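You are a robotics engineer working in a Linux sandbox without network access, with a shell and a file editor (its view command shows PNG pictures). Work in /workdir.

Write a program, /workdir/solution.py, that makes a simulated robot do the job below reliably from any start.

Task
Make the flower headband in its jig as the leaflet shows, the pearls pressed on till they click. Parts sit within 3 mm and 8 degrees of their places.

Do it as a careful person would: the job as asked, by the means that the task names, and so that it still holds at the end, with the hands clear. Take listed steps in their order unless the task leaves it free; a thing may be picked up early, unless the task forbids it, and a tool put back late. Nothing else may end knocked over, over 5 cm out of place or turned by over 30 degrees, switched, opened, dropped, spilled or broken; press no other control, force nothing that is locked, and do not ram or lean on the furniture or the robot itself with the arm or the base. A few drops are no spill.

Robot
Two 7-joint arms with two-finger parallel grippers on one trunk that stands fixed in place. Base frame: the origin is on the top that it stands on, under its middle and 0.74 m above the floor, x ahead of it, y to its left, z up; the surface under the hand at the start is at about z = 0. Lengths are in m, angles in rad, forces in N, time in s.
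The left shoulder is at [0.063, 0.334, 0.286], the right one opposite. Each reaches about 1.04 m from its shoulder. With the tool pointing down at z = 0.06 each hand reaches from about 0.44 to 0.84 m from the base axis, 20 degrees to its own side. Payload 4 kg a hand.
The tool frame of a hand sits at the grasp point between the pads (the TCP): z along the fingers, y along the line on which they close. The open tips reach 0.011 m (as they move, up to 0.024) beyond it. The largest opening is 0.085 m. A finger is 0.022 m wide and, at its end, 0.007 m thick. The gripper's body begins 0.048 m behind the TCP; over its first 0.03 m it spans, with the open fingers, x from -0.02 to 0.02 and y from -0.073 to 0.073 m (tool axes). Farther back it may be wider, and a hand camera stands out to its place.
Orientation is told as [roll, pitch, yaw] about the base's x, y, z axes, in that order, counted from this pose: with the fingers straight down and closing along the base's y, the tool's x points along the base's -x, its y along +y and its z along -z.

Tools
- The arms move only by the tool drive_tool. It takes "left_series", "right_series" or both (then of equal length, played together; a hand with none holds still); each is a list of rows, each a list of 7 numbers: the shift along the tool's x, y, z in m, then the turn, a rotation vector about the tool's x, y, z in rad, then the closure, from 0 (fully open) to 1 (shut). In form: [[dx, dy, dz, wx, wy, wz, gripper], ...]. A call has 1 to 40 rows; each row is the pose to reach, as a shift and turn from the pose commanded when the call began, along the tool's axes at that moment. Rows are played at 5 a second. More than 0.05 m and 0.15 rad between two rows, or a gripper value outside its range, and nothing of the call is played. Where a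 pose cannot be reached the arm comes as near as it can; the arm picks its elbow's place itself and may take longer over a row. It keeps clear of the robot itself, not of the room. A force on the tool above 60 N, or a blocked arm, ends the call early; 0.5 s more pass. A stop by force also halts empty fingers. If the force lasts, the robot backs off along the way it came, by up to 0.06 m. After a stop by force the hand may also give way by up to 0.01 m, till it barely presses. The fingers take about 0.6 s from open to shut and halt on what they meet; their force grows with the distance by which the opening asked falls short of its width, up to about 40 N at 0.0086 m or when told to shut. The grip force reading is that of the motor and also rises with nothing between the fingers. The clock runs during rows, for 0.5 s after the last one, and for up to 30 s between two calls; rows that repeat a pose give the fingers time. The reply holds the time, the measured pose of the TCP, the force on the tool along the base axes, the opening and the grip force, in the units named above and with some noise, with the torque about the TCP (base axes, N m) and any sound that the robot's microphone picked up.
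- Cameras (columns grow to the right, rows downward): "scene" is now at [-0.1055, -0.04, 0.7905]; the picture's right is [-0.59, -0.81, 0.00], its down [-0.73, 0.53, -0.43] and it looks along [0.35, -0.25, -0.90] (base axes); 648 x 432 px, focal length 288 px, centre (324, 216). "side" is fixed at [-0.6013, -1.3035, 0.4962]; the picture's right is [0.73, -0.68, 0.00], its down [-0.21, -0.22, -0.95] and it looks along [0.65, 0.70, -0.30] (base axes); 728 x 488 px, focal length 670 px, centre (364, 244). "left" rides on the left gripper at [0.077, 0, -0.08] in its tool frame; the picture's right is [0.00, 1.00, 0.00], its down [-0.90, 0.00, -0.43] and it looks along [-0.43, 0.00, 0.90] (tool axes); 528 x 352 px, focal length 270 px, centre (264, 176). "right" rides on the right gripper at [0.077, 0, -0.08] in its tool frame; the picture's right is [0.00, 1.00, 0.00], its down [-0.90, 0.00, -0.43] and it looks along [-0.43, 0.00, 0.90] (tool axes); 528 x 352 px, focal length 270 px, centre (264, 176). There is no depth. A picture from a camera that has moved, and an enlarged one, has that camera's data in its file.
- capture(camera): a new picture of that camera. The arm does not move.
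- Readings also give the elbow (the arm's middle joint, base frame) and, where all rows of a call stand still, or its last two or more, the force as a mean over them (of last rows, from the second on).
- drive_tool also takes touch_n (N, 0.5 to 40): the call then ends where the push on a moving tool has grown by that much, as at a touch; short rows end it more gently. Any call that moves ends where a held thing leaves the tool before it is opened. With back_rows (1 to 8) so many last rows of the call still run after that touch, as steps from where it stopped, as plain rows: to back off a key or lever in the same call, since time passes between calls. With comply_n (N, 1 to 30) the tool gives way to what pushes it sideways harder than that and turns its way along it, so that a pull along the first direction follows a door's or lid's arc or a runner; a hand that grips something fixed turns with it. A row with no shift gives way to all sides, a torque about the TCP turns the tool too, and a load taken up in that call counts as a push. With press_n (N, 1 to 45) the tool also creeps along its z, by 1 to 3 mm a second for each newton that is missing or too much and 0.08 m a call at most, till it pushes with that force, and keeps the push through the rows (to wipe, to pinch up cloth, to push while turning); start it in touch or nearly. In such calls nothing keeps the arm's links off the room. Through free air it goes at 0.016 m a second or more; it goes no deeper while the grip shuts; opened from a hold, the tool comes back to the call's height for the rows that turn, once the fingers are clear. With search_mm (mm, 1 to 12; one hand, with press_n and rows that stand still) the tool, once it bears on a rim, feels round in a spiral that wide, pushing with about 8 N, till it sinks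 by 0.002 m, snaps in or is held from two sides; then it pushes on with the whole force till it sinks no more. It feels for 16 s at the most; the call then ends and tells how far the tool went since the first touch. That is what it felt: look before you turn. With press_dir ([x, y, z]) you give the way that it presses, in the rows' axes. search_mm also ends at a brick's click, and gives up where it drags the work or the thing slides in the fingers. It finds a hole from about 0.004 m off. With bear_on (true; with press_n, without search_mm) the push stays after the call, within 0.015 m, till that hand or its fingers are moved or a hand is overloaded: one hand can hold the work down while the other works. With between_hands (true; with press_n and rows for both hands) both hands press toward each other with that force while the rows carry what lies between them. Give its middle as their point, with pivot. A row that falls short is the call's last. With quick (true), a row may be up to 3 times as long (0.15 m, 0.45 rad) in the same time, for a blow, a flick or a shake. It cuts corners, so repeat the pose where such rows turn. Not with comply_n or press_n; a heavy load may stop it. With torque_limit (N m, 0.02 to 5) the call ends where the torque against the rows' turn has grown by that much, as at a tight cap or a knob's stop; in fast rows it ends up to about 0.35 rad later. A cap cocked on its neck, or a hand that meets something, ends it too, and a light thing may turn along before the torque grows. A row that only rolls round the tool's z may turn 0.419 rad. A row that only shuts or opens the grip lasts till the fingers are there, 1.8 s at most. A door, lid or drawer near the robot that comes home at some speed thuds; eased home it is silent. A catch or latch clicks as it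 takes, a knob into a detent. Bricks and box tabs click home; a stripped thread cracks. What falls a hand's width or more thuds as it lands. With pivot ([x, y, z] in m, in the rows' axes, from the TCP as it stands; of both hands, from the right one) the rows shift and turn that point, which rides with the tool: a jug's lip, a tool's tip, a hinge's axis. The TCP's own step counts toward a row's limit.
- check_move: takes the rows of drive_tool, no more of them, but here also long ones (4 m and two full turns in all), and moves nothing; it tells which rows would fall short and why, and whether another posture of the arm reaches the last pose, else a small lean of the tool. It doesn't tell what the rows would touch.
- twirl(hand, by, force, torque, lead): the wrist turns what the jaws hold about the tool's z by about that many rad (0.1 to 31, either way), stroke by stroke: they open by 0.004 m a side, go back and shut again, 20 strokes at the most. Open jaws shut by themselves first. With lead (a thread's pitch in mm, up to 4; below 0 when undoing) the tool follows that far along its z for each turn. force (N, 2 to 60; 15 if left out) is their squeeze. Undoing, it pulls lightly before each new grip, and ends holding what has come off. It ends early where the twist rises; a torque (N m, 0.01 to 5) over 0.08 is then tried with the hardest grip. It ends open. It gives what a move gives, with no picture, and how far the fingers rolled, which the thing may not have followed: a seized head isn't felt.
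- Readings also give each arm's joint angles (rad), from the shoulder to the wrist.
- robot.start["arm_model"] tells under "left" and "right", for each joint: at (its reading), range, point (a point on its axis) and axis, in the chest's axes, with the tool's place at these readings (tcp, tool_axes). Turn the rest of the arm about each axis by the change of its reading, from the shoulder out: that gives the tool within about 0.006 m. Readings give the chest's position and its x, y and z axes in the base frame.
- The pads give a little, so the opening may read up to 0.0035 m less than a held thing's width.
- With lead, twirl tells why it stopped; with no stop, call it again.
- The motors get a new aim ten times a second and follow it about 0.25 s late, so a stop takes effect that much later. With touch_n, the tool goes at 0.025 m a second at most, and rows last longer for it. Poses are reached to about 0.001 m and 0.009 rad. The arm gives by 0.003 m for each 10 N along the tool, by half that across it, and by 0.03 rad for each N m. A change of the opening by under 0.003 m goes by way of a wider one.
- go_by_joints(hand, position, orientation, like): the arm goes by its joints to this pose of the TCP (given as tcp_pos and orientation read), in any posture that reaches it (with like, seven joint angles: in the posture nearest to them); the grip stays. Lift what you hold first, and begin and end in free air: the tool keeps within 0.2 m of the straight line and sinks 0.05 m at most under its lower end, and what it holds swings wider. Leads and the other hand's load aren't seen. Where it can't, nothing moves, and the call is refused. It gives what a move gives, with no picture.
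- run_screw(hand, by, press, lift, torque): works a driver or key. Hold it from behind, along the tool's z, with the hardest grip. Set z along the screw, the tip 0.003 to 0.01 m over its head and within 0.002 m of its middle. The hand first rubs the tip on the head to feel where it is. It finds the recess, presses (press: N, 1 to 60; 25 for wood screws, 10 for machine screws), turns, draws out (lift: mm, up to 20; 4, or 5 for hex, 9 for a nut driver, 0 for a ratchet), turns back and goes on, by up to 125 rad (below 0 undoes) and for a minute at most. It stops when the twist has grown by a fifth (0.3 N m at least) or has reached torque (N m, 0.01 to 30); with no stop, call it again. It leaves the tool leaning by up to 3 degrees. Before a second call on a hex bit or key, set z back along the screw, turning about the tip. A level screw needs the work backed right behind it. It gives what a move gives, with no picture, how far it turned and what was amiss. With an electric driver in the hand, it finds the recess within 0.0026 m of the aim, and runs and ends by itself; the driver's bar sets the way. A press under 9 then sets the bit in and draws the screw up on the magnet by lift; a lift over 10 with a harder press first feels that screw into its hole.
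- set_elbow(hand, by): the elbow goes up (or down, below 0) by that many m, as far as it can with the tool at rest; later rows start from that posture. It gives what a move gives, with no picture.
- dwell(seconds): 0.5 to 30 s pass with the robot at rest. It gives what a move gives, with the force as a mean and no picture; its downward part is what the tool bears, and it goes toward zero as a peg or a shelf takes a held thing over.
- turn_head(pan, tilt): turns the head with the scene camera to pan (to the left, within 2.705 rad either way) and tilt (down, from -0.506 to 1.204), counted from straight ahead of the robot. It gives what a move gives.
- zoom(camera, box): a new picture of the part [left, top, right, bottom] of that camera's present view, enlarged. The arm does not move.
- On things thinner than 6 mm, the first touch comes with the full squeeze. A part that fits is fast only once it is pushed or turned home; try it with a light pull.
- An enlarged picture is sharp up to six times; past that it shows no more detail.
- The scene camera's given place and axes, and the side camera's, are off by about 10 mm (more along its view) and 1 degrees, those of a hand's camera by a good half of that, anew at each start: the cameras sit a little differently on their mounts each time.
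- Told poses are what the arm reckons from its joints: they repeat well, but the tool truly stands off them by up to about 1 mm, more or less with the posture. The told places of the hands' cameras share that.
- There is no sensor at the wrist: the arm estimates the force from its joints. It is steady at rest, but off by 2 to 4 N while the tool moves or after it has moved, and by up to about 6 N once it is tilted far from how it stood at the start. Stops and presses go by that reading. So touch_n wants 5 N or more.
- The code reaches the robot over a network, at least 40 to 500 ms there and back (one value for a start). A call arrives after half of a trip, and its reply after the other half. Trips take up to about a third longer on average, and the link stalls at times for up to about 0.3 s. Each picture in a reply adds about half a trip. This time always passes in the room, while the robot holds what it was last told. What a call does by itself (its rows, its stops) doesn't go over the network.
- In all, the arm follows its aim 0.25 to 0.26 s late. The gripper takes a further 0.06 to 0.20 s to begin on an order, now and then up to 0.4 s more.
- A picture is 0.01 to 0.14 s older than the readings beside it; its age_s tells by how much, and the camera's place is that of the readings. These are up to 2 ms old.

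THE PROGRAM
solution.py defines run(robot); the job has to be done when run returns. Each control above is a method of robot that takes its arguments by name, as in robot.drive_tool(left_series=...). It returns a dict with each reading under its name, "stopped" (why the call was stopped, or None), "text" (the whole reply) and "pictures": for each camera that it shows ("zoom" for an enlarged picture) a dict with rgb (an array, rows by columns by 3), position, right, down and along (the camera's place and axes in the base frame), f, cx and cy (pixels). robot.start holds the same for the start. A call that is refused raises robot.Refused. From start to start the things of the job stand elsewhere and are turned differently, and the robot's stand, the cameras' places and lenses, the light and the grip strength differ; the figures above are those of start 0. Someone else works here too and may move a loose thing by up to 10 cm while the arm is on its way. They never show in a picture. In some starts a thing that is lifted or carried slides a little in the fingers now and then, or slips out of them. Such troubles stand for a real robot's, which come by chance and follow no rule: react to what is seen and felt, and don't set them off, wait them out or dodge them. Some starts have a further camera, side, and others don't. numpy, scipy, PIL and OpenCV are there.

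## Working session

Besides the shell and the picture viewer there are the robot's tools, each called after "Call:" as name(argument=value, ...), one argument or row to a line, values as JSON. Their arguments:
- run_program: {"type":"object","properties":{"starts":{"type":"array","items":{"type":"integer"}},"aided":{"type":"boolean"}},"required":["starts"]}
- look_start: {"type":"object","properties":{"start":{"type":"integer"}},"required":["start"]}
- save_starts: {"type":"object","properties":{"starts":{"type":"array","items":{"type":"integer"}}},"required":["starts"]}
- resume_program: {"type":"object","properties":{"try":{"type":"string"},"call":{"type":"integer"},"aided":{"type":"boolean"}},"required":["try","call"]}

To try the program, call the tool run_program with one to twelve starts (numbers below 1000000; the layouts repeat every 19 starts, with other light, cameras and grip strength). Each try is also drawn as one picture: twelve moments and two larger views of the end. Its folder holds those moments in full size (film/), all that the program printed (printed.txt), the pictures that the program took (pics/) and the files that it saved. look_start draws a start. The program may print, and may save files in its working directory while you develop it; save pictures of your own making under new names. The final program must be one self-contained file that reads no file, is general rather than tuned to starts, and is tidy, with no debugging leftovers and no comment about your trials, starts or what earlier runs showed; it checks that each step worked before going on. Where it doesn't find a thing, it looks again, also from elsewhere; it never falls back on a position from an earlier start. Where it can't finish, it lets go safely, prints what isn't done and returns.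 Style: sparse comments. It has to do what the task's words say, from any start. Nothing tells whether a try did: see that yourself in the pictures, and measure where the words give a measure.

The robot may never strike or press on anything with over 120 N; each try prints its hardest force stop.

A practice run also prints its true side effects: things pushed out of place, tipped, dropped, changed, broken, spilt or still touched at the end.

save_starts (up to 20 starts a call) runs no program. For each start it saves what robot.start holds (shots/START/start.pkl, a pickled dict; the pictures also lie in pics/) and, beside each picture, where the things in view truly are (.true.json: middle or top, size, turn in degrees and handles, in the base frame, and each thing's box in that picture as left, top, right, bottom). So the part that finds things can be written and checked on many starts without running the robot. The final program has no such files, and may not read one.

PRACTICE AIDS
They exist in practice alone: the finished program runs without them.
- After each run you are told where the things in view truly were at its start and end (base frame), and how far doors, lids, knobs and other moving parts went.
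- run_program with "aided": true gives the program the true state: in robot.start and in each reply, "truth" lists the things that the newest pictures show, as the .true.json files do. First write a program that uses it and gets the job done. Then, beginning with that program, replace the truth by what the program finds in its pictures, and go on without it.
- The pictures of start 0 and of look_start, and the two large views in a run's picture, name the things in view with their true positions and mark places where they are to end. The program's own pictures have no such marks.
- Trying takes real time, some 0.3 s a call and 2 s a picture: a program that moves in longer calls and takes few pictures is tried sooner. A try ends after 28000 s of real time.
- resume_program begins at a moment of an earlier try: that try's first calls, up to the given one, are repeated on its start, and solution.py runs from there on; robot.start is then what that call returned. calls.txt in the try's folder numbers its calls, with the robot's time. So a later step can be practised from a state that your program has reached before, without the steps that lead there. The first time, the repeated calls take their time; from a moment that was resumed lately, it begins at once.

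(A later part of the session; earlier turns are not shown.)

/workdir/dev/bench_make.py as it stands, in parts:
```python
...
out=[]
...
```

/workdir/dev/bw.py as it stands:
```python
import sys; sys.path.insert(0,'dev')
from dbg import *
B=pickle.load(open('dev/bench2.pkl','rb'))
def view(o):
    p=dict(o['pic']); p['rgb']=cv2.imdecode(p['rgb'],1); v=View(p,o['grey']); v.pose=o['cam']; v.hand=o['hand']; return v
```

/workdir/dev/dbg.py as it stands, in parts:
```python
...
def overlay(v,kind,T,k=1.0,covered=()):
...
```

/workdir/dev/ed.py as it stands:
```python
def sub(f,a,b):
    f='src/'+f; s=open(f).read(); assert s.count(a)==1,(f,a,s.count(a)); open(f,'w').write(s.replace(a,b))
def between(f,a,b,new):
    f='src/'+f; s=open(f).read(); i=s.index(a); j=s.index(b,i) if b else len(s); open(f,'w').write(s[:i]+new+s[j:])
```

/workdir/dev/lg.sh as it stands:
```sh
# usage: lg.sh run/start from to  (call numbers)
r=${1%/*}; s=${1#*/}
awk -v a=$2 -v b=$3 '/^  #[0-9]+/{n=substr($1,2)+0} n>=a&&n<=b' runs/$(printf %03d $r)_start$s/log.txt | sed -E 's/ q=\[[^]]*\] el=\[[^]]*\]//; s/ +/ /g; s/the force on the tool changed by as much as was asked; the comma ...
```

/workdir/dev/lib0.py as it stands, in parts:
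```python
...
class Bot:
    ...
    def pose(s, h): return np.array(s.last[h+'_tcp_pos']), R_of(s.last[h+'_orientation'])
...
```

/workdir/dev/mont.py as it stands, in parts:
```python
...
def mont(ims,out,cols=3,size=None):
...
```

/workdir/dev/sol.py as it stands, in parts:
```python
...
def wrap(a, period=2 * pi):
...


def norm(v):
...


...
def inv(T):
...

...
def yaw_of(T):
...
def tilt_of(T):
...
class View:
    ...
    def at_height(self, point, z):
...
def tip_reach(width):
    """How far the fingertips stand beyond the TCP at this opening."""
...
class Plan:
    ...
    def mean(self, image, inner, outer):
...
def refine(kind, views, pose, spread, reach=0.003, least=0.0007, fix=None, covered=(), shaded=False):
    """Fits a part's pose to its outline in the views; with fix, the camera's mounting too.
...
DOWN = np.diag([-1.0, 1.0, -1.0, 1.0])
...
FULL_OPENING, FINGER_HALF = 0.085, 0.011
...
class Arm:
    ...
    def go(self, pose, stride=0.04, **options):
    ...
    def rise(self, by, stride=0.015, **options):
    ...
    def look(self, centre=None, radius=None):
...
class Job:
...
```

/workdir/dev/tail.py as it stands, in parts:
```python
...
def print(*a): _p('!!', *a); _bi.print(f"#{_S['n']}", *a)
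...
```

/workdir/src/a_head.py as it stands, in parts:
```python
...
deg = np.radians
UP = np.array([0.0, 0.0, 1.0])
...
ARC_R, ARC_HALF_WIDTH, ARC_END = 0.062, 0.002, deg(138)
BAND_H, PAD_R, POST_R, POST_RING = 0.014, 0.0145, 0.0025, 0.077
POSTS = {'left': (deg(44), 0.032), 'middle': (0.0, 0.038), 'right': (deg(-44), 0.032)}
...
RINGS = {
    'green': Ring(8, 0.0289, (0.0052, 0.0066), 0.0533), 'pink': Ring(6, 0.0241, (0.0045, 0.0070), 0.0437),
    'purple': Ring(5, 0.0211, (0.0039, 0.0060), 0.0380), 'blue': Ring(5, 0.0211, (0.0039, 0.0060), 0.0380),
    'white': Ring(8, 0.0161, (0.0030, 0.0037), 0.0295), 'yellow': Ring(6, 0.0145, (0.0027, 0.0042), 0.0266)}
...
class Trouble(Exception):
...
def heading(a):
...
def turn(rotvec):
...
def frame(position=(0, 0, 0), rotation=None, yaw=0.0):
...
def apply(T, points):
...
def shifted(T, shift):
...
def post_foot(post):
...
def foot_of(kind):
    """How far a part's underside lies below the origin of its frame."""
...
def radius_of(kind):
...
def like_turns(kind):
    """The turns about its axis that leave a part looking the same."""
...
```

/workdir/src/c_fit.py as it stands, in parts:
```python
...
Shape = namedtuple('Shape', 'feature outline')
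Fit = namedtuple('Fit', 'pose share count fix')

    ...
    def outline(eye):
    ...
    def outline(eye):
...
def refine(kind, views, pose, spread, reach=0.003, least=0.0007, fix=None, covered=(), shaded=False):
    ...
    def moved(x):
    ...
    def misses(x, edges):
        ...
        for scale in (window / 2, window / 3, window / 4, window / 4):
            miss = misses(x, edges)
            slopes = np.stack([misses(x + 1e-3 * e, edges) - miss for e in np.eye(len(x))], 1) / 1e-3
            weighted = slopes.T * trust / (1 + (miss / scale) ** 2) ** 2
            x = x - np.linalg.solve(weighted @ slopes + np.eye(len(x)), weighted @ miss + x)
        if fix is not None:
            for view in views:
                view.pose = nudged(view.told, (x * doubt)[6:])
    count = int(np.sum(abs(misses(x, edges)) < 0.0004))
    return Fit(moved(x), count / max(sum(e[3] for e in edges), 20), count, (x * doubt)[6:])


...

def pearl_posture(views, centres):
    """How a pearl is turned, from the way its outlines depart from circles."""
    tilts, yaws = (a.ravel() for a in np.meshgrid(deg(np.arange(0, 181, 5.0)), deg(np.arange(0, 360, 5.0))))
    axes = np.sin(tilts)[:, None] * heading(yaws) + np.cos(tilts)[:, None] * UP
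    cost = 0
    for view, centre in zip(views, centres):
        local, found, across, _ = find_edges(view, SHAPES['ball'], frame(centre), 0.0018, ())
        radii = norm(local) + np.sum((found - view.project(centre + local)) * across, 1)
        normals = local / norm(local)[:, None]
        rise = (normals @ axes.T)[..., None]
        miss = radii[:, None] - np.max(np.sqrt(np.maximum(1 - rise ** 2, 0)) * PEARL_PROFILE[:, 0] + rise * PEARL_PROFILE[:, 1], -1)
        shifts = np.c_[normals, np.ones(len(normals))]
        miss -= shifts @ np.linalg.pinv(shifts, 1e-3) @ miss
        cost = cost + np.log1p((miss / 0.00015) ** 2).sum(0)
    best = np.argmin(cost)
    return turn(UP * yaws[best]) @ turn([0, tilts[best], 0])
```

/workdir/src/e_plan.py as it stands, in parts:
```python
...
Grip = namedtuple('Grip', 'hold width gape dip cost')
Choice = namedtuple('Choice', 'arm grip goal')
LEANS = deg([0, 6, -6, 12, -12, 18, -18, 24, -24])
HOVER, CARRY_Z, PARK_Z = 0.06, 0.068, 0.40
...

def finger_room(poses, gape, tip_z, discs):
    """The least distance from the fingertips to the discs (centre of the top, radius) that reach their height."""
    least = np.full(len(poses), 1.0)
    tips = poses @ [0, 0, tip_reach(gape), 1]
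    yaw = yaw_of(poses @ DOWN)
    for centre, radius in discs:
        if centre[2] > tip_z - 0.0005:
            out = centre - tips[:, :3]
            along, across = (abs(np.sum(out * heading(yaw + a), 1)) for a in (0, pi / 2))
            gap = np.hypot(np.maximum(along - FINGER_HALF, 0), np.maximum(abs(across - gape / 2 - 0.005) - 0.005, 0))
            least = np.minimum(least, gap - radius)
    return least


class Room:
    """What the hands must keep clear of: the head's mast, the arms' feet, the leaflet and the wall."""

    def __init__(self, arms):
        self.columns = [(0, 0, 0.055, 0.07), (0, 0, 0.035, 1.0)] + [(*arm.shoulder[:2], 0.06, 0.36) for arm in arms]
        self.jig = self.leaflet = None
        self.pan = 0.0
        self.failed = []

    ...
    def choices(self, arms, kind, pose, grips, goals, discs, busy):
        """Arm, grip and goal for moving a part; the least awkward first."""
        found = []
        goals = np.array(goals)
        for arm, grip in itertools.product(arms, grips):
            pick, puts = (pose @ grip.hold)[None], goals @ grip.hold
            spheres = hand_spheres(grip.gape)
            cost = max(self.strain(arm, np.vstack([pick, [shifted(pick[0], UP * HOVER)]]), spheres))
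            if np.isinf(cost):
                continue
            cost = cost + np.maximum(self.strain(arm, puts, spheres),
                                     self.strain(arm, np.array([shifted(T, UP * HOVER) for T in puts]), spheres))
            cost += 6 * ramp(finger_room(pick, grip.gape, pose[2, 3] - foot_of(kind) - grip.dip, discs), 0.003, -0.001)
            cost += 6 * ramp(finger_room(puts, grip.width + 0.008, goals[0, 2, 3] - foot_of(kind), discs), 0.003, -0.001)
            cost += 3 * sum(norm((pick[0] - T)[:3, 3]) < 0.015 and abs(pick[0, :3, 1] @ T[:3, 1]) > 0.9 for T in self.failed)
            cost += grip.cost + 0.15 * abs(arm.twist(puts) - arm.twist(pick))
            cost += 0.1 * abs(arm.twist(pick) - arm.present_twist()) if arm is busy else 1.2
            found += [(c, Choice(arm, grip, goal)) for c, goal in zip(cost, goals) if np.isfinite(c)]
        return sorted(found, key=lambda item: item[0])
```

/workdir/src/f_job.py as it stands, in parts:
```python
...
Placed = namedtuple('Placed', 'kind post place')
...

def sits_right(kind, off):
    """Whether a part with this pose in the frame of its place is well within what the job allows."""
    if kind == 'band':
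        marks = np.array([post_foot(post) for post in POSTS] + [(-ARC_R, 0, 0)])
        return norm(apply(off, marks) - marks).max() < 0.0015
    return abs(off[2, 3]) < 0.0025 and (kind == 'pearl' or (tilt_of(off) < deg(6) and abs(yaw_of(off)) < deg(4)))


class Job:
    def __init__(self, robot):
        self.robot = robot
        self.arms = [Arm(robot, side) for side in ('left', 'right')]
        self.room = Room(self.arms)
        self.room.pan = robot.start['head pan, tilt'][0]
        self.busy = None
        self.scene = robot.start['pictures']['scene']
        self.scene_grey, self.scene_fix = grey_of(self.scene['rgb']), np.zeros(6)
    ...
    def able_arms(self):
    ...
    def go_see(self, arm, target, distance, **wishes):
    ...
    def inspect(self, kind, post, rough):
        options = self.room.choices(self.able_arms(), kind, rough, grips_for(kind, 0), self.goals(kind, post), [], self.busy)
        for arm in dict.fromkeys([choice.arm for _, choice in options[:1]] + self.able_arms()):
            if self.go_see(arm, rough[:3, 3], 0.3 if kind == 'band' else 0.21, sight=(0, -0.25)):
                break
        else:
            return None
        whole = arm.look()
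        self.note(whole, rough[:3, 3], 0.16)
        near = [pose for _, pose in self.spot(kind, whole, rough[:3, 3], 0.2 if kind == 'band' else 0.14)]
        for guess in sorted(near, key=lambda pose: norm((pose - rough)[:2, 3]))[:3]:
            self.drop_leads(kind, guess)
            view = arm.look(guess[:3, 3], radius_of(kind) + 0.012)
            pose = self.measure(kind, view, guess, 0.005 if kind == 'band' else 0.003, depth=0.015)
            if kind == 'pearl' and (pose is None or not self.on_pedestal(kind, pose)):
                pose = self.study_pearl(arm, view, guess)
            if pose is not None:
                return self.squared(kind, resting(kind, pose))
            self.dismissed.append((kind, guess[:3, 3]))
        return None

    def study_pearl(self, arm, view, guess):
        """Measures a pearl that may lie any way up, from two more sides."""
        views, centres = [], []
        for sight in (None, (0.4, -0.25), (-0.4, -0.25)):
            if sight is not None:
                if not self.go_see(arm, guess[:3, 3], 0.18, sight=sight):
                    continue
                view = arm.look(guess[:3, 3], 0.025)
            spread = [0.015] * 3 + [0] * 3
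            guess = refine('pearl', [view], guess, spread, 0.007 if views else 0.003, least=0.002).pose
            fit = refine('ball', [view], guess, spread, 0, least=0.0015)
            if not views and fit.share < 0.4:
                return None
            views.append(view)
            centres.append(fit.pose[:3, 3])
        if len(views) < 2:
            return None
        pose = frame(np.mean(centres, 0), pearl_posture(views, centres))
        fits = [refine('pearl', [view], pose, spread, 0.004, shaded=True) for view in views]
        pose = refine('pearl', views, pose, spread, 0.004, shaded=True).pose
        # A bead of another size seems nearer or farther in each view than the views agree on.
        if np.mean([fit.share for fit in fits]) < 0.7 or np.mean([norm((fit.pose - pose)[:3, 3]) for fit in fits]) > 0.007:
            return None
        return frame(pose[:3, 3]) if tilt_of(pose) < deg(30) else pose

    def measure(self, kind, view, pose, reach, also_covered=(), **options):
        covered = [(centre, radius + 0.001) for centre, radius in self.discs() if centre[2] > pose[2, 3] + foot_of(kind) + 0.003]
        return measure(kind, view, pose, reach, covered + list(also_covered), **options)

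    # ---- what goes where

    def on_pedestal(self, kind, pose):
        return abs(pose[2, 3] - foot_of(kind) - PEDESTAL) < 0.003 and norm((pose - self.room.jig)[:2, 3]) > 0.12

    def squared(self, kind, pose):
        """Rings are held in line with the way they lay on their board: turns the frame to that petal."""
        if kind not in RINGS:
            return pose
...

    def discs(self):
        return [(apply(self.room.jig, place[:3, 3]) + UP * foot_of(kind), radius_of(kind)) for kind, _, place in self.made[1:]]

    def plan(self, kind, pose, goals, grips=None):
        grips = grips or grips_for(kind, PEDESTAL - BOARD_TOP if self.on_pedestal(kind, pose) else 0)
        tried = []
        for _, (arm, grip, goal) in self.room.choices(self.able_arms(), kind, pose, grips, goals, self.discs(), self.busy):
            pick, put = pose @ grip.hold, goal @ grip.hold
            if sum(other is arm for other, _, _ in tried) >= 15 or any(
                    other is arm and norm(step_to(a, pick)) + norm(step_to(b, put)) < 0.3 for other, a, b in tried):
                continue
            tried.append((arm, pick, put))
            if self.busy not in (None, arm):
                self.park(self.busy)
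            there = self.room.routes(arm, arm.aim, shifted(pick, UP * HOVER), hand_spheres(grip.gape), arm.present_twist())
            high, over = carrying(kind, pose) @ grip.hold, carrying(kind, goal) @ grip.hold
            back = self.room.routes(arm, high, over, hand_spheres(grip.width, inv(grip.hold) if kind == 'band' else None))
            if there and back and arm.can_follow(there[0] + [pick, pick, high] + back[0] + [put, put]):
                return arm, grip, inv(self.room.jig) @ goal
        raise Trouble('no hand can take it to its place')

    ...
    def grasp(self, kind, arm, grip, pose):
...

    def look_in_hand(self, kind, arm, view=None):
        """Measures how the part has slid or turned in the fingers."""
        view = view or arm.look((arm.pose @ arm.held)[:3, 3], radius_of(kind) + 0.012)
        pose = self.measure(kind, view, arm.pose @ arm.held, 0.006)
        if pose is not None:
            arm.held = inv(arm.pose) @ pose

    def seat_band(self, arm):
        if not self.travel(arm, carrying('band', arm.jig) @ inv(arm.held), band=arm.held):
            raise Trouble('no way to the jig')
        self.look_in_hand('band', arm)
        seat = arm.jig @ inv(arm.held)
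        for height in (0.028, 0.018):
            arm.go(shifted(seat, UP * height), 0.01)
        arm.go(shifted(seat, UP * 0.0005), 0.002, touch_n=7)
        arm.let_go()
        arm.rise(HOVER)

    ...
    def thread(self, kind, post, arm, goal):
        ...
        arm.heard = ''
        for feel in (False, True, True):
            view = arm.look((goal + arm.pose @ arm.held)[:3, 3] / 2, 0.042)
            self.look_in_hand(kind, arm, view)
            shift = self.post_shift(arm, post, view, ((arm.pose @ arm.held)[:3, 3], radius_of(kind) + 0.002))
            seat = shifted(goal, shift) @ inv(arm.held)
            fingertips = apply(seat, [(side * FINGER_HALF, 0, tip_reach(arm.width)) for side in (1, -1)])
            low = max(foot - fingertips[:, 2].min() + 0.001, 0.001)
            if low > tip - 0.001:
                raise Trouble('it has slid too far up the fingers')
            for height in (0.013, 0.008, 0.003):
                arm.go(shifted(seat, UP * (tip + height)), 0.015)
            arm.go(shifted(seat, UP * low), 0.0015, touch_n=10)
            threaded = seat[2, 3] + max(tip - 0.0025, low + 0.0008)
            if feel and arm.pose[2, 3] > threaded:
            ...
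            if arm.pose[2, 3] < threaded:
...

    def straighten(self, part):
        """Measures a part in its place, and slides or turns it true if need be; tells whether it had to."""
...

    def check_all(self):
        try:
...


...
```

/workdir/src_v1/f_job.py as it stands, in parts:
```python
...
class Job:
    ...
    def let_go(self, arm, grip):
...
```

View /workdir/dev/a.png

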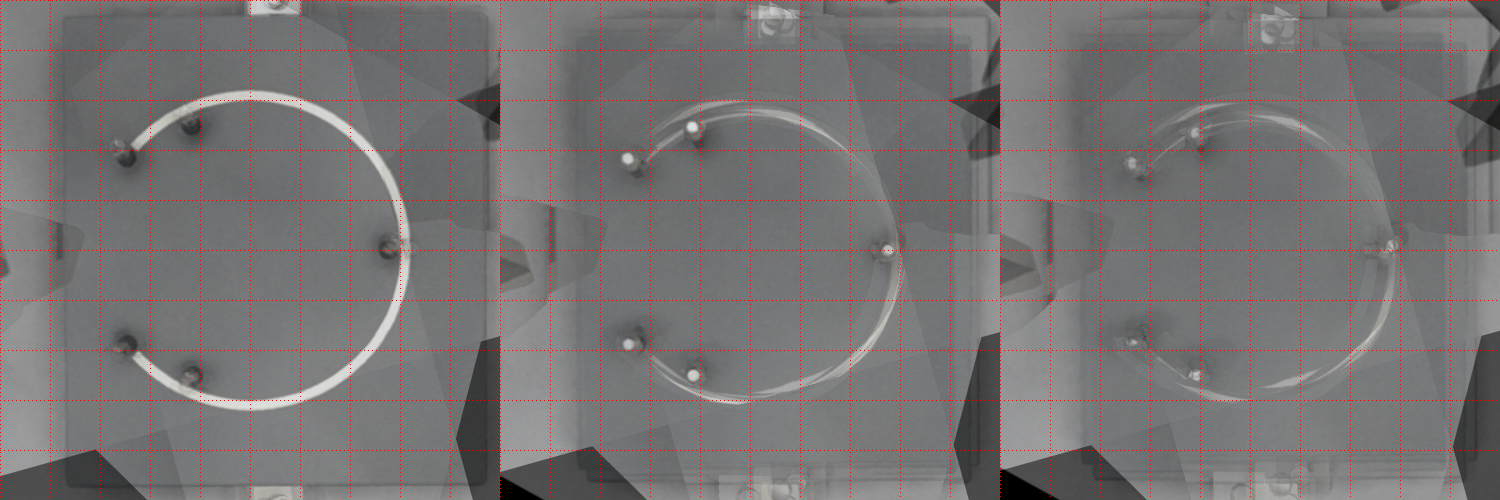

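```bash
cd /workdir && export OMP_NUM_THREADS=1 && cat > dev/u4.py <<'E'
from bw import *
from collections import defaultdict
R=defaultdict(list)
for o in B:
    if not o['out'][1] or (o['who']=='look_in_hand' and o['kind']!='band') or o['who']=='inspect': continue
    v=view(o); k=o['kind']; pose=o['pose']; out=o['out'][0]
    tn=0.1*(k!='pearl'); depth=o['k'].get('depth',.004)
    f=refine(k,[v],out,[depth]*3+[tn]*3,0,covered=o['a'][1],shaded=True)
    g=inv(pose)@f.pose
    b=v.at_height(f.pose[:3,3],out[2,3])
    R[o['who'],k].append([g[2,3]*1e3,np.degrees(tilt_of(g)),norm(b-out[:3,3])*1e3,np.degrees(wrap(yaw_of(f.pose)-yaw_of(out))),f.share])
for k in sorted(R):
    a=np.array(R[k]); print(k,len(a),'dz %.2f+-%.2f max %.1f | tilt med %.1f max %.1f | xy diff med %.2f max %.2f | yaw diff max %.2f | share min %.2f'%(a[:,0].mean(),a[:,0].std(),abs(a[:,0]).max(),np.median(a[:,1]),a[:,1].max(),np.median(a[:,2]),a[:,2].max(),abs(a[:,3]).max(),a[:,4].min()))
E
python3 dev/u4.py
```

```text
('grasp', 'band') 26 dz -0.52+-0.31 max 1.3 | tilt med 0.4 max 1.5 | xy diff med 0.16 max 0.38 | yaw diff max 0.43 | share min 0.63
('grasp', 'blue') 13 dz -0.68+-0.25 max 0.9 | tilt med 0.2 max 1.0 | xy diff med 0.01 max 0.03 | yaw diff max 0.11 | share min 1.00
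('grasp', 'green') 12 dz -0.06+-0.17 max 0.3 | tilt med 0.3 max 0.4 | xy diff med 0.02 max 0.03 | yaw diff max 0.07 | share min 0.99
('grasp', 'pearl') 34 dz -0.20+-0.37 max 1.2 | tilt med 0.0 max 0.0 | xy diff med 0.00 max 0.02 | yaw diff max 0.00 | share min 0.96
('grasp', 'pink') 11 dz -0.50+-0.30 max 1.0 | tilt med 0.3 max 0.8 | xy diff med 0.02 max 0.06 | yaw diff max 0.09 | share min 0.94
('grasp', 'purple') 12 dz -0.34+-0.15 max 0.5 | tilt med 0.3 max 0.5 | xy diff med 0.02 max 0.03 | yaw diff max 0.13 | share min 1.00
('grasp', 'white') 11 dz 0.06+-0.28 max 0.7 | tilt med 0.9 max 1.3 | xy diff med 0.03 max 0.08 | yaw diff max 0.09 | share min 0.90
('grasp', 'yellow') 24 dz -0.38+-0.46 max 1.1 | tilt med 1.1 max 2.3 | xy diff med 0.02 max 0.14 | yaw diff max 0.40 | share min 1.00
('look_in_hand', 'band') 12 dz -0.89+-1.49 max 5.7 | tilt med 0.4 max 0.7 | xy diff med 0.33 max 0.76 | yaw diff max 0.43 | share min 0.74
('post_shift', 'band') 37 dz -0.47+-0.96 max 2.8 | tilt med 0.4 max 3.4 | xy diff med 0.27 max 0.98 | yaw diff max 0.44 | share min 0.80
('post_shift', 'blue') 12 dz 0.15+-0.50 max 1.0 | tilt med 1.2 max 2.0 | xy diff med 0.06 max 0.10 | yaw diff max 0.66 | share min 0.99
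('post_shift', 'green') 11 dz 0.06+-0.58 max 1.1 | tilt med 0.9 max 1.5 | xy diff med 0.08 max 0.18 | yaw diff max 0.41 | share min 0.89
('post_shift', 'pink') 11 dz 0.18+-0.26 max 0.6 | tilt med 0.4 max 0.9 | xy diff med 0.03 max 0.04 | yaw diff max 0.17 | share min 0.98
('post_shift', 'purple') 12 dz 0.30+-0.45 max 1.0 | tilt med 0.8 max 2.1 | xy diff med 0.04 max 0.11 | yaw diff max 0.31 | share min 0.98
('post_shift', 'white') 11 dz -0.25+-0.33 max 0.7 | tilt med 1.0 max 1.5 | xy diff med 0.02 max 0.07 | yaw diff max 0.18 | share min 0.91
('post_shift', 'yellow') 23 dz -0.13+-0.38 max 0.7 | tilt med 1.8 max 3.3 | xy diff med 0.02 max 0.05 | yaw diff max 0.72 | share min 0.95
('straighten', 'band') 38 dz -0.54+-0.27 max 1.2 | tilt med 0.4 max 1.4 | xy diff med 0.19 max 0.43 | yaw diff max 0.68 | share min 0.58
('straighten', 'blue') 24 dz 0.02+-0.35 max 0.8 | tilt med 0.9 max 2.4 | xy diff med 0.03 max 0.08 | yaw diff max 0.39 | share min 0.98
('straighten', 'green') 24 dz 0.20+-0.32 max 0.8 | tilt med 1.1 max 2.4 | xy diff med 0.06 max 0.19 | yaw diff max 0.27 | share min 0.98
('straighten', 'pearl') 30 dz 0.61+-0.50 max 1.3 | tilt med 0.0 max 0.0 | xy diff med 0.01 max 0.06 | yaw diff max 0.00 | share min 0.76
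('straighten', 'pink') 22 dz 0.11+-0.33 max 1.0 | tilt med 0.6 max 1.5 | xy diff med 0.02 max 0.09 | yaw diff max 0.14 | share min 0.97
('straighten', 'purple') 24 dz 0.16+-0.43 max 1.0 | tilt med 0.6 max 3.5 | xy diff med 0.02 max 0.10 | yaw diff max 0.24 | share min 0.95
('straighten', 'white') 22 dz -0.06+-0.30 max 0.7 | tilt med 1.2 max 1.7 | xy diff med 0.02 max 0.04 | yaw diff max 0.10 | share min 0.92
('straighten', 'yellow') 47 dz 0.56+-1.25 max 8.5 | tilt med 1.2 max 26.1 | xy diff med 0.02 max 0.13 | yaw diff max 0.39 | share min 0.82
```

```bash
cd /workdir && export OMP_NUM_THREADS=1 && sh dev/lg.sh 14/9 216 289 200 | grep -E 'fit|pic' | head -60
```

```text
 #216 pic 52 right straighten
 fit49 straighten yellow p=[ 324.92 -128.3 35. ] yaw=90.4 tilt=0.0 d=[-0.13 -0.02 0. ] [0. 0. 0.02] shares=[1.0, 1.0, 1.0] | truth d=[-1.08 -0.3 0. ] yaw=-90.0 tilt=0
 #219 pic 53 right inspect
 #220 pic 54 right inspect
 fit50 inspect yellow NONE p=[323.25 -21.19 17. ] yaw=-29.9 tilt=0.0 d=[0. 0. 0.] [0. 0. 0.] shares=[0.0, 0.0, 0.0, 0.0, 0.0, 0.0, 0.0, 0.0, 0.0, 0.0, 0.0, 0.0] | truth d=[ -6.75 -2.19 -26. ] yaw=-37.
 #223 pic 55 right inspect
 #226 pic 56 scene wider_looks
 #227 pic 57 scene wider_looks
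 #228 pic 58 scene wider_looks
 #229 pic 59 scene wider_looks
 #233 pic 60 left wider_looks
 #240 pic 61 right wider_looks
 #243 pic 62 right inspect
 #244 pic 63 right inspect
 fit51 inspect yellow NONE p=[324.19 -21.53 17. ] yaw=-28.6 tilt=0.0 d=[0. 0. 0.] [0. 0. 0.] shares=[0.0, 0.0, 0.0, 0.0, 0.0, 0.0, 0.0, 0.0, 0.0, 0.0, 0.0, 0.0] | truth d=[ -5.81 -2.53 -26. ] yaw=-37.
 #251 pic 64 left wider_looks
 #257 pic 65 right wider_looks
 #260 pic 66 right wider_looks
 #267 pic 67 left wider_looks
 #273 pic 68 right wider_looks
 #276 pic 69 right wider_looks
 #280 pic 70 right wider_looks
 #286 pic 71 left wider_looks
 #289 pic 72 scene <module>
```

```bash
cd /workdir && cp -r src src_v2 && PYTHONPATH=dev python3 - <<'E'
from ed import *
sub('a_head.py',"BAND_H, PAD_R,","PINS = [(0.0553, 0), (-0.0234, 0.0504), (-0.0234, -0.0504), (-0.0496, 0.038), (-0.0496, -0.038)]\nPIN_R, PIN_H = 0.004, 0.012\nBAND_H, PAD_R,")
sub('c_fit.py',"Fit = namedtuple('Fit', 'pose share count fix')","Fit = namedtuple('Fit', 'pose share fix')")
sub('c_fit.py',"""    count = int(np.sum(abs(misses(x, edges)) < 0.0004))
    return Fit(moved(x), count / max(sum(e[3] for e in edges), 20), count, (x * doubt)[6:])""",
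"""    share = np.sum(abs(misses(x, edges)) < 0.0004) / max(sum(e[3] for e in edges), 20)
    return Fit(moved(x), share, (x * doubt)[6:])""")
between('c_fit.py',"def measure(","def pearl_posture(",'''def measure(kind, view, pose, reach, covered=(), depth=0.004, needed=0.68, free=False):
    """The part's pose near the given one. Unless free, its height and tilt stand if the picture agrees with them."""
    turnable = 0.1 * (kind != 'pearl')
    yaws = np.array([0, 1, -1]) * like_turns(kind)[1] / 3 if kind in RINGS else [0]
    for shaded, tiltable, yaw in itertools.product((False, True), (0, turnable), yaws):
        fit = refine(kind, [view], pose @ frame(yaw=yaw), [depth] * 3 + [tiltable, tiltable, turnable], reach,
                     covered=covered, shaded=shaded)
        if fit.share > (0.5 if kind == 'band' else needed):
            break
    else:
        return None
    close = dict(reach=0, covered=covered, shaded=True)
    gap = inv(pose) @ refine(kind, [view], fit.pose, [depth] * 3 + [turnable] * 3, **close).pose
    if tilt_of(gap) > min(0.002 / radius_of(kind), deg(4.5)):
        return pose @ gap
    gap = frame(gap[:3, 3], yaw=yaw_of(gap))
    if free:
        return pose @ gap
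    agrees = abs(gap[2, 3]) < (0.002 if kind == 'pearl' else 0.0015)
    gap[2, 3] *= not agrees
    return refine(kind, [view], pose @ gap, [0.002, 0.002, 0.002 * (not agrees), 0, 0, turnable], **close).pose


def ring_posture(kind, views, centre, covered):
    """The best fit of a ring that may lean any way."""
    leans = [np.zeros(3)] + [deg(tilt) * heading(deg(a)) for tilt in (25, 50) for a in range(tilt, 360 + tilt, 60)]
    trials = [frame(centre, turn(lean) @ turn(UP * like_turns(kind)[1] * third / 3)) for lean in leans for third in range(3)]
    return max((refine(kind, views, trial, [0.01] * 3 + [0.25] * 3, 0.004, covered=covered) for trial in trials),
               key=lambda fit: fit.share)


''')
sub('e_plan.py',"Choice = namedtuple('Choice', 'arm grip goal')\n","")
sub('e_plan.py',"found += [(c, Choice(arm, grip, goal)) for c, goal in zip(cost, goals) if np.isfinite(c)]\n        return sorted(found, key=lambda item: item[0])",
 "found += [(c, arm, grip, goal) for c, goal in zip(cost, goals) if np.isfinite(c)]\n        return [item[1:] for item in sorted(found, key=lambda item: item[0])]")
sub('e_plan.py',"goals[0, 2, 3] - foot_of(kind), discs)","goals[0, 2, 3] - foot_of(kind) + 0.001, discs)")
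between('e_plan.py',"def finger_room(","class Room",'''def finger_room(poses, gape, tip_z, discs):
    """The least distance from the fingertips to the discs (centre of the top, radius) that reach their height."""
    near = np.array([[*centre, radius] for centre, radius in discs if centre[2] > tip_z - 0.0005]).reshape(-1, 4)
    out = near[:, :3] - (poses @ [0, 0, tip_reach(gape), 1])[:, None, :3]
    along, across = (abs(np.sum(out * heading(yaw_of(poses @ DOWN) + a)[:, None], -1)) for a in (0, pi / 2))
    gap = np.hypot(np.maximum(along - FINGER_HALF, 0), np.maximum(abs(across - gape / 2 - 0.005) - 0.005, 0))
    return np.min(gap - near[:, 3], 1, initial=1.0)


''')
f='f_job.py'
between(f,"def sits_right(","class Job",'''def sits_right(kind, off, slack):
    """Whether a part with this pose in the frame of its place is well within what the job allows."""
    if kind == 'band':
        marks = np.array([post_foot(post) for post in POSTS] + [np.zeros(3)])
        errors = apply(off, marks) - marks
        return norm(errors[:, :2]).max() < 0.0017 * slack and abs(errors[:, 2]).max() < 0.003 * slack
    return abs(off[2, 3]) < 0.0025 * slack and (kind == 'pearl' or (tilt_of(off) < deg(6) and abs(yaw_of(off)) < deg(4) * slack))


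''')
sub(f,"[choice.arm for _, choice in options[:1]]","[arm for arm, _, _ in options[:1]]")
sub(f,"""                pose = self.study_pearl(arm, view, guess)
""","""                pose = self.study_pearl(arm, view, guess)
            elif kind in RINGS and (pose is None or tilt_of(pose) > deg(6)):
                pose = self.study_ring(kind, arm, view, guess)
""")
between(f,"    def study_pearl(","    # ---- what goes where",'''    def side_views(self, arm, point, radius):
        return [arm.look(point, radius) for sight in ((0.4, -0.25), (-0.4, -0.25)) if self.go_see(arm, point, 0.18, sight=sight)]

    def study_ring(self, kind, arm, view, guess):
        """Measures a ring that may lean on something, from two more sides."""
        centres = [view.at_height(guess[:3, 3], z) for z in (0.015, 0.042)]
        fit = max((ring_posture(kind, [view], centre, self.covers(kind, centre)) for centre in centres), key=lambda fit: fit.share)
        if fit.share < 0.55:
            return None
        centre = fit.pose[:3, 3]
        fit = ring_posture(kind, [view] + self.side_views(arm, centre, radius_of(kind) + 0.015), centre, self.covers(kind, centre))
        return fit.pose if fit.share > 0.55 else None

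    def study_pearl(self, arm, view, guess):
        """Measures a pearl that may lie any way up, from two more sides."""
        spread = [0.015] * 3 + [0] * 3

        def as_ball(view, reach):
            return refine('ball', [view], refine('pearl', [view], guess, spread, reach, least=0.002).pose, spread, 0, least=0.0015)

        first = as_ball(view, 0.003)
        if first.share < 0.4:
            return None
        guess = first.pose
        views = [view] + self.side_views(arm, guess[:3, 3], 0.025)
        if len(views) < 2:
            return None
        centres = [guess[:3, 3]] + [as_ball(view, 0.007).pose[:3, 3] for view in views[1:]]
        pose = frame(np.mean(centres, 0), pearl_posture(views, centres))
        fits = [refine('pearl', [view], pose, spread, 0.004, shaded=True) for view in views]
        pose = refine('pearl', views, pose, spread, 0.004, shaded=True).pose
        # A bead of another size seems nearer or farther in each view than the views agree on.
        if np.mean([fit.share for fit in fits]) < 0.7 or np.mean([norm((fit.pose - pose)[:3, 3]) for fit in fits]) > 0.007:
            return None
        return frame(pose[:3, 3]) if tilt_of(pose) < deg(30) else pose

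    def covers(self, kind, point):
        return [(centre, radius + 0.001) for centre, radius in self.flowers() if centre[2] > point[2] + foot_of(kind) + 0.003]

    def measure(self, kind, view, pose, reach, also_covered=(), **options):
        return measure(kind, view, pose, reach, self.covers(kind, pose[:3, 3]) + list(also_covered), **options)

''')
between(f,"    def discs(self):","    def plan(",'''    def flowers(self):
        return [(apply(self.room.jig, place[:3, 3]) + UP * foot_of(kind), radius_of(kind)) for kind, _, place in self.made[1:]]

    def obstacles(self, kind):
        """What the fingers must miss, as discs: the middle of the top and the radius."""
        fixed = [((x, y, PIN_H), PIN_R) for x, y in PINS]
        if kind != 'band':
            fixed += [(post_foot(post) + UP * BAND_H, PAD_R) for post in POSTS]
            fixed += [(p + UP * BAND_H, 0.003) for p in ARC_R * heading(np.linspace(-ARC_END, ARC_END, 50))]
        return self.flowers() + [(apply(self.room.jig, centre), radius) for centre, radius in fixed]

''')
sub(f,"for _, (arm, grip, goal) in self.room.choices(self.able_arms(), kind, pose, grips, goals, self.discs(), self.busy):",
      "for arm, grip, goal in self.room.choices(self.able_arms(), kind, pose, grips, goals, self.obstacles(kind), self.busy):")
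between(f,"    def look_in_hand(","    def seat_band(",'''    def look_in_hand(self, kind, arm, view=None):
        """Measures how the part has slid or turned in the fingers."""
        expected = arm.pose @ arm.held
        view = view or arm.look(expected[:3, 3], radius_of(kind) + 0.012)
        pose = self.measure(kind, view, expected, 0.006, free=kind != 'band')
        if pose is None:
            return
        if kind != 'band':
            # In the hand's shade a part looks a little smaller, and so farther, than it is.
            sight = (pose[:3, 3] - view.eye) / norm(pose[:3, 3] - view.eye)
            pose = shifted(pose, -sight * np.clip(sight @ (pose - expected)[:3, 3], 0.0004, 0.0016))
        arm.held = inv(arm.pose) @ pose

''')
sub(f,"if low > tip - 0.001:","if low > tip - 0.0035:")
sub(f,"threaded = seat[2, 3] + max(tip - 0.0025, low + 0.0008)","threaded = seat[2, 3] + min(low + 0.002, tip - 0.0025)")
between(f,"    def straighten(","    def check_all(",'''    def observe(self, part):
        """Measures a part in its place."""
        kind, _, place = part
        arm, goal = self.busy, self.busy.jig @ place
        view = arm.look(apply(goal, [0.01 * (kind == 'band'), 0, 0]), radius_of(kind) + 0.008)
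        pose = self.measure(kind, view, goal, 0.004, needed=0.5 if kind == 'pearl' else 0.68)
        if pose is None or norm((pose - goal)[:3, 3]) > 0.008:
            raise Trouble(f'the {kind} part is not in its place')
        return min((pose @ frame(yaw=a) for a in like_turns(kind)), key=lambda T: abs(yaw_of(inv(goal) @ T)))

    def observe_band(self):
        arm, rings = self.busy, self.made[1:4]
        self.go_see(arm, apply(arm.jig, [0.02, 0, 0]), 0.21, sight=(0, -0.25))
        pose = self.observe(Placed('band', 'jig', frame()))
        if len(rings) < 2 or tilt_of(pose) > deg(2.5):
            return pose
        # The flowers hide the pads, and tell the band's turn better than what is left of its outline.
        wanted = np.array([part.place[:3, 3] for part in rings]) * (1, 1, 0)
        seen = apply(inv(arm.jig), [self.observe(part)[:3, 3] for part in rings]) * (1, 1, 0)
        spokes = wanted - wanted.mean(0)
        yaw = np.arctan2(np.cross(spokes, seen)[:, 2].sum(), np.sum(spokes * seen))
        return arm.jig @ frame(seen.mean(0) - turn(UP * yaw) @ wanted.mean(0), yaw=yaw)

    def straighten(self, part):
        """Slides or turns a part true in its place if need be; tells whether it had to."""
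        kind, _, place = part
        for attempt in range(5):
            pose = self.observe_band() if kind == 'band' else self.observe(part)
            looker = self.busy
            if sits_right(kind, inv(looker.jig @ place) @ pose, 1 + 0.12 * attempt):
                return attempt > 0
            arm, grip, _ = self.plan(kind, pose, [self.room.jig @ place])
            self.grasp(kind, arm, grip, pose)
            if kind == 'band':
                arm.held = inv(arm.pose) @ arm.jig @ inv(looker.jig) @ pose
            else:
                self.look_in_hand(kind, arm)
            arm.go(shifted(arm.jig @ place, UP * 0.0003) @ inv(arm.held), 0.001, touch_n=12)
            arm.let_go()
            arm.rise(HOVER)
        raise Trouble(f'the {kind} part would not sit true')

''')
E
sh dev/build.sh; export OMP_NUM_THREADS=1; python3 dev/u1.py 14; cat > dev/u5.py <<'E'
from bw import *
import time
o=[o for o in B if o['id']=='14/9:50'][0]; o2=[o for o in B if o['id']=='14/9:51'][0]; o3=[o for o in B if o['id']=='14/9:44'][0]
print(o['truth'])
ims=[]
for q in (o,o2):
    v=view(q); t=time.time()
    for z in (0.015,0.042):
        f=ring_posture('yellow',[v],v.at_height(q['pose'][:3,3],z),()); print(z,f.share,f.pose[:3,3]*1e3,np.degrees(tilt_of(f.pose)),f.pose[:3,2])
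        ims.append(overlay(v,'yellow',f.pose))
    print(time.time()-t)
vs=[view(q) for q in (o,o2,o3)]
t=time.time(); f=ring_posture('yellow',vs,f.pose[:3,3],()); print(f.share,f.pose[:3,3]*1e3,np.degrees(tilt_of(f.pose)),f.pose[:3,2],time.time()-t)
ims+=[overlay(v,'yellow',f.pose) for v in vs[1:]]
mont(ims,'dev/a.png',3)
E
python3 dev/u5.py
```

```text
756
{'name': 'small petal ring', 'centre': [0.33, -0.019, 0.043], 'size': [0.028, 0.026, 0.006], 'yaw': -37.0, 'tilt': 43, 'foot_top_z': [0.028, 0.058]}
0.015 1.0 [329.44 -19.26  43.3 ] 42.30115697748981 [0.61 0.29 0.74]
0.042 1.0 [329.46 -19.25  43.37] 42.37135480846156 [0.61 0.29 0.74]
1.7287793159484863
0.015 1.0 [329.62 -19.1   43.31] 42.48111664915535 [0.61 0.29 0.74]
0.042 1.0 [329.64 -19.09  43.39] 42.55650063114527 [0.61 0.29 0.74]
1.419945240020752
1.0 [329.46 -19.18  42.85] 41.96569978540476 [0.6  0.29 0.74] 2.3170528411865234
```

View /workdir/dev/a.png

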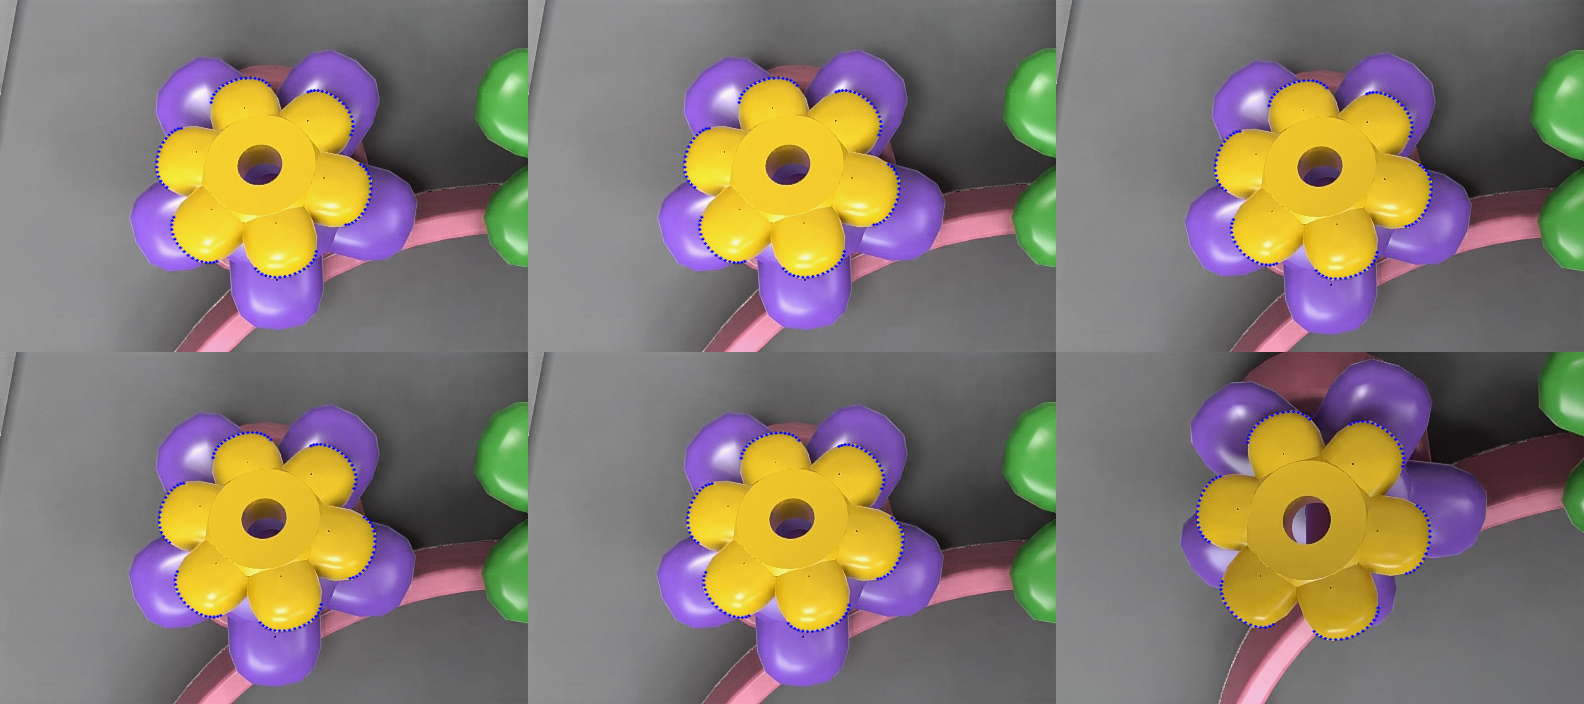

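```bash
cd /workdir && cat > dev/fault.py <<'E'


# ======== development only: made-up troubles, to exercise the recoveries
import zlib as _zl
_F = {'rng': None, 'done': set(), 'mode': None}
_RATE = {'band': 0.5, 'pearl': 0.4}
_pick = Job.pick
def _fpick(job, kind, arm, grip, pose):
    _pick(job, kind, arm, grip, pose)
    if _F['rng'] is None: _F['rng'] = np.random.default_rng(_zl.crc32(job.robot.start['pictures']['scene']['rgb'].tobytes()))
    rng, key = _F['rng'], job.todo[0]; _F['mode'] = None
    if key not in _F['done'] and rng.random() < _RATE.get(kind, 0.35):
        _F['mode'] = rng.choice(['early', 'way', 'late', 'late', 'miss', 'down'] if kind != 'band' else ['early', 'way', 'late', 'miss'])
        print('FAULT', kind, key[1], _F['mode'])
    _F['done'].add(key)
Job.pick = _fpick
_drive = Arm.drive
def _fdrive(arm, poses, **k):
    mode, rng = _F['mode'], _F['rng']
    if arm.held is not None and mode in ('early', 'way', 'late'):
        _F['mode'] = None
        n = {'early': 1, 'way': int(rng.integers(1, len(poses))), 'late': len(poses) - int(rng.integers(0, 3))}[mode]
        _drive(arm, poses[:max(n, 1)], **k)
        arm.opening = arm.grip.width + 0.014
        return _drive(arm, [arm.aim] * 3)
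    return _drive(arm, poses, **k)
Arm.drive = _fdrive
_lih = Job.look_in_hand
def _flih(job, kind, arm, view=None):
    _lih(job, kind, arm, view)
    if _F['mode'] == 'down':
        _F['mode'] = None; raise Trouble('made-up')
    if _F['mode'] == 'miss':
        _F['n'] = _F.get('n', 0) + 1
        if _F['n'] % 2 == 0 or kind == 'band': _F['mode'] = None
        arm.held = shifted(arm.held, (0.0045 if kind == 'band' else 0.0026) * heading(_F['rng'].uniform(0, 6.3)))
Job.look_in_hand = _flih
E
cat > dev/build.sh <<'E'
cd /workdir; cat src/[a-y]_*.py > dev/sol.py
if [ "$1" = dev ]; then cat dev/sol.py dev/tail.py > solution.py; fi
if [ "$1" = fault ]; then cat dev/sol.py dev/tail.py dev/fault.py > solution.py; fi
if [ "$1" = final ]; then cp dev/sol.py solution.py; fi
E
sh dev/build.sh fault; python3 -c "import solution"; rm -f log.txt; python3 -m pyflakes dev/sol.py 2>&1 | head
```

```text
python3.13: No module named pyflakes
```

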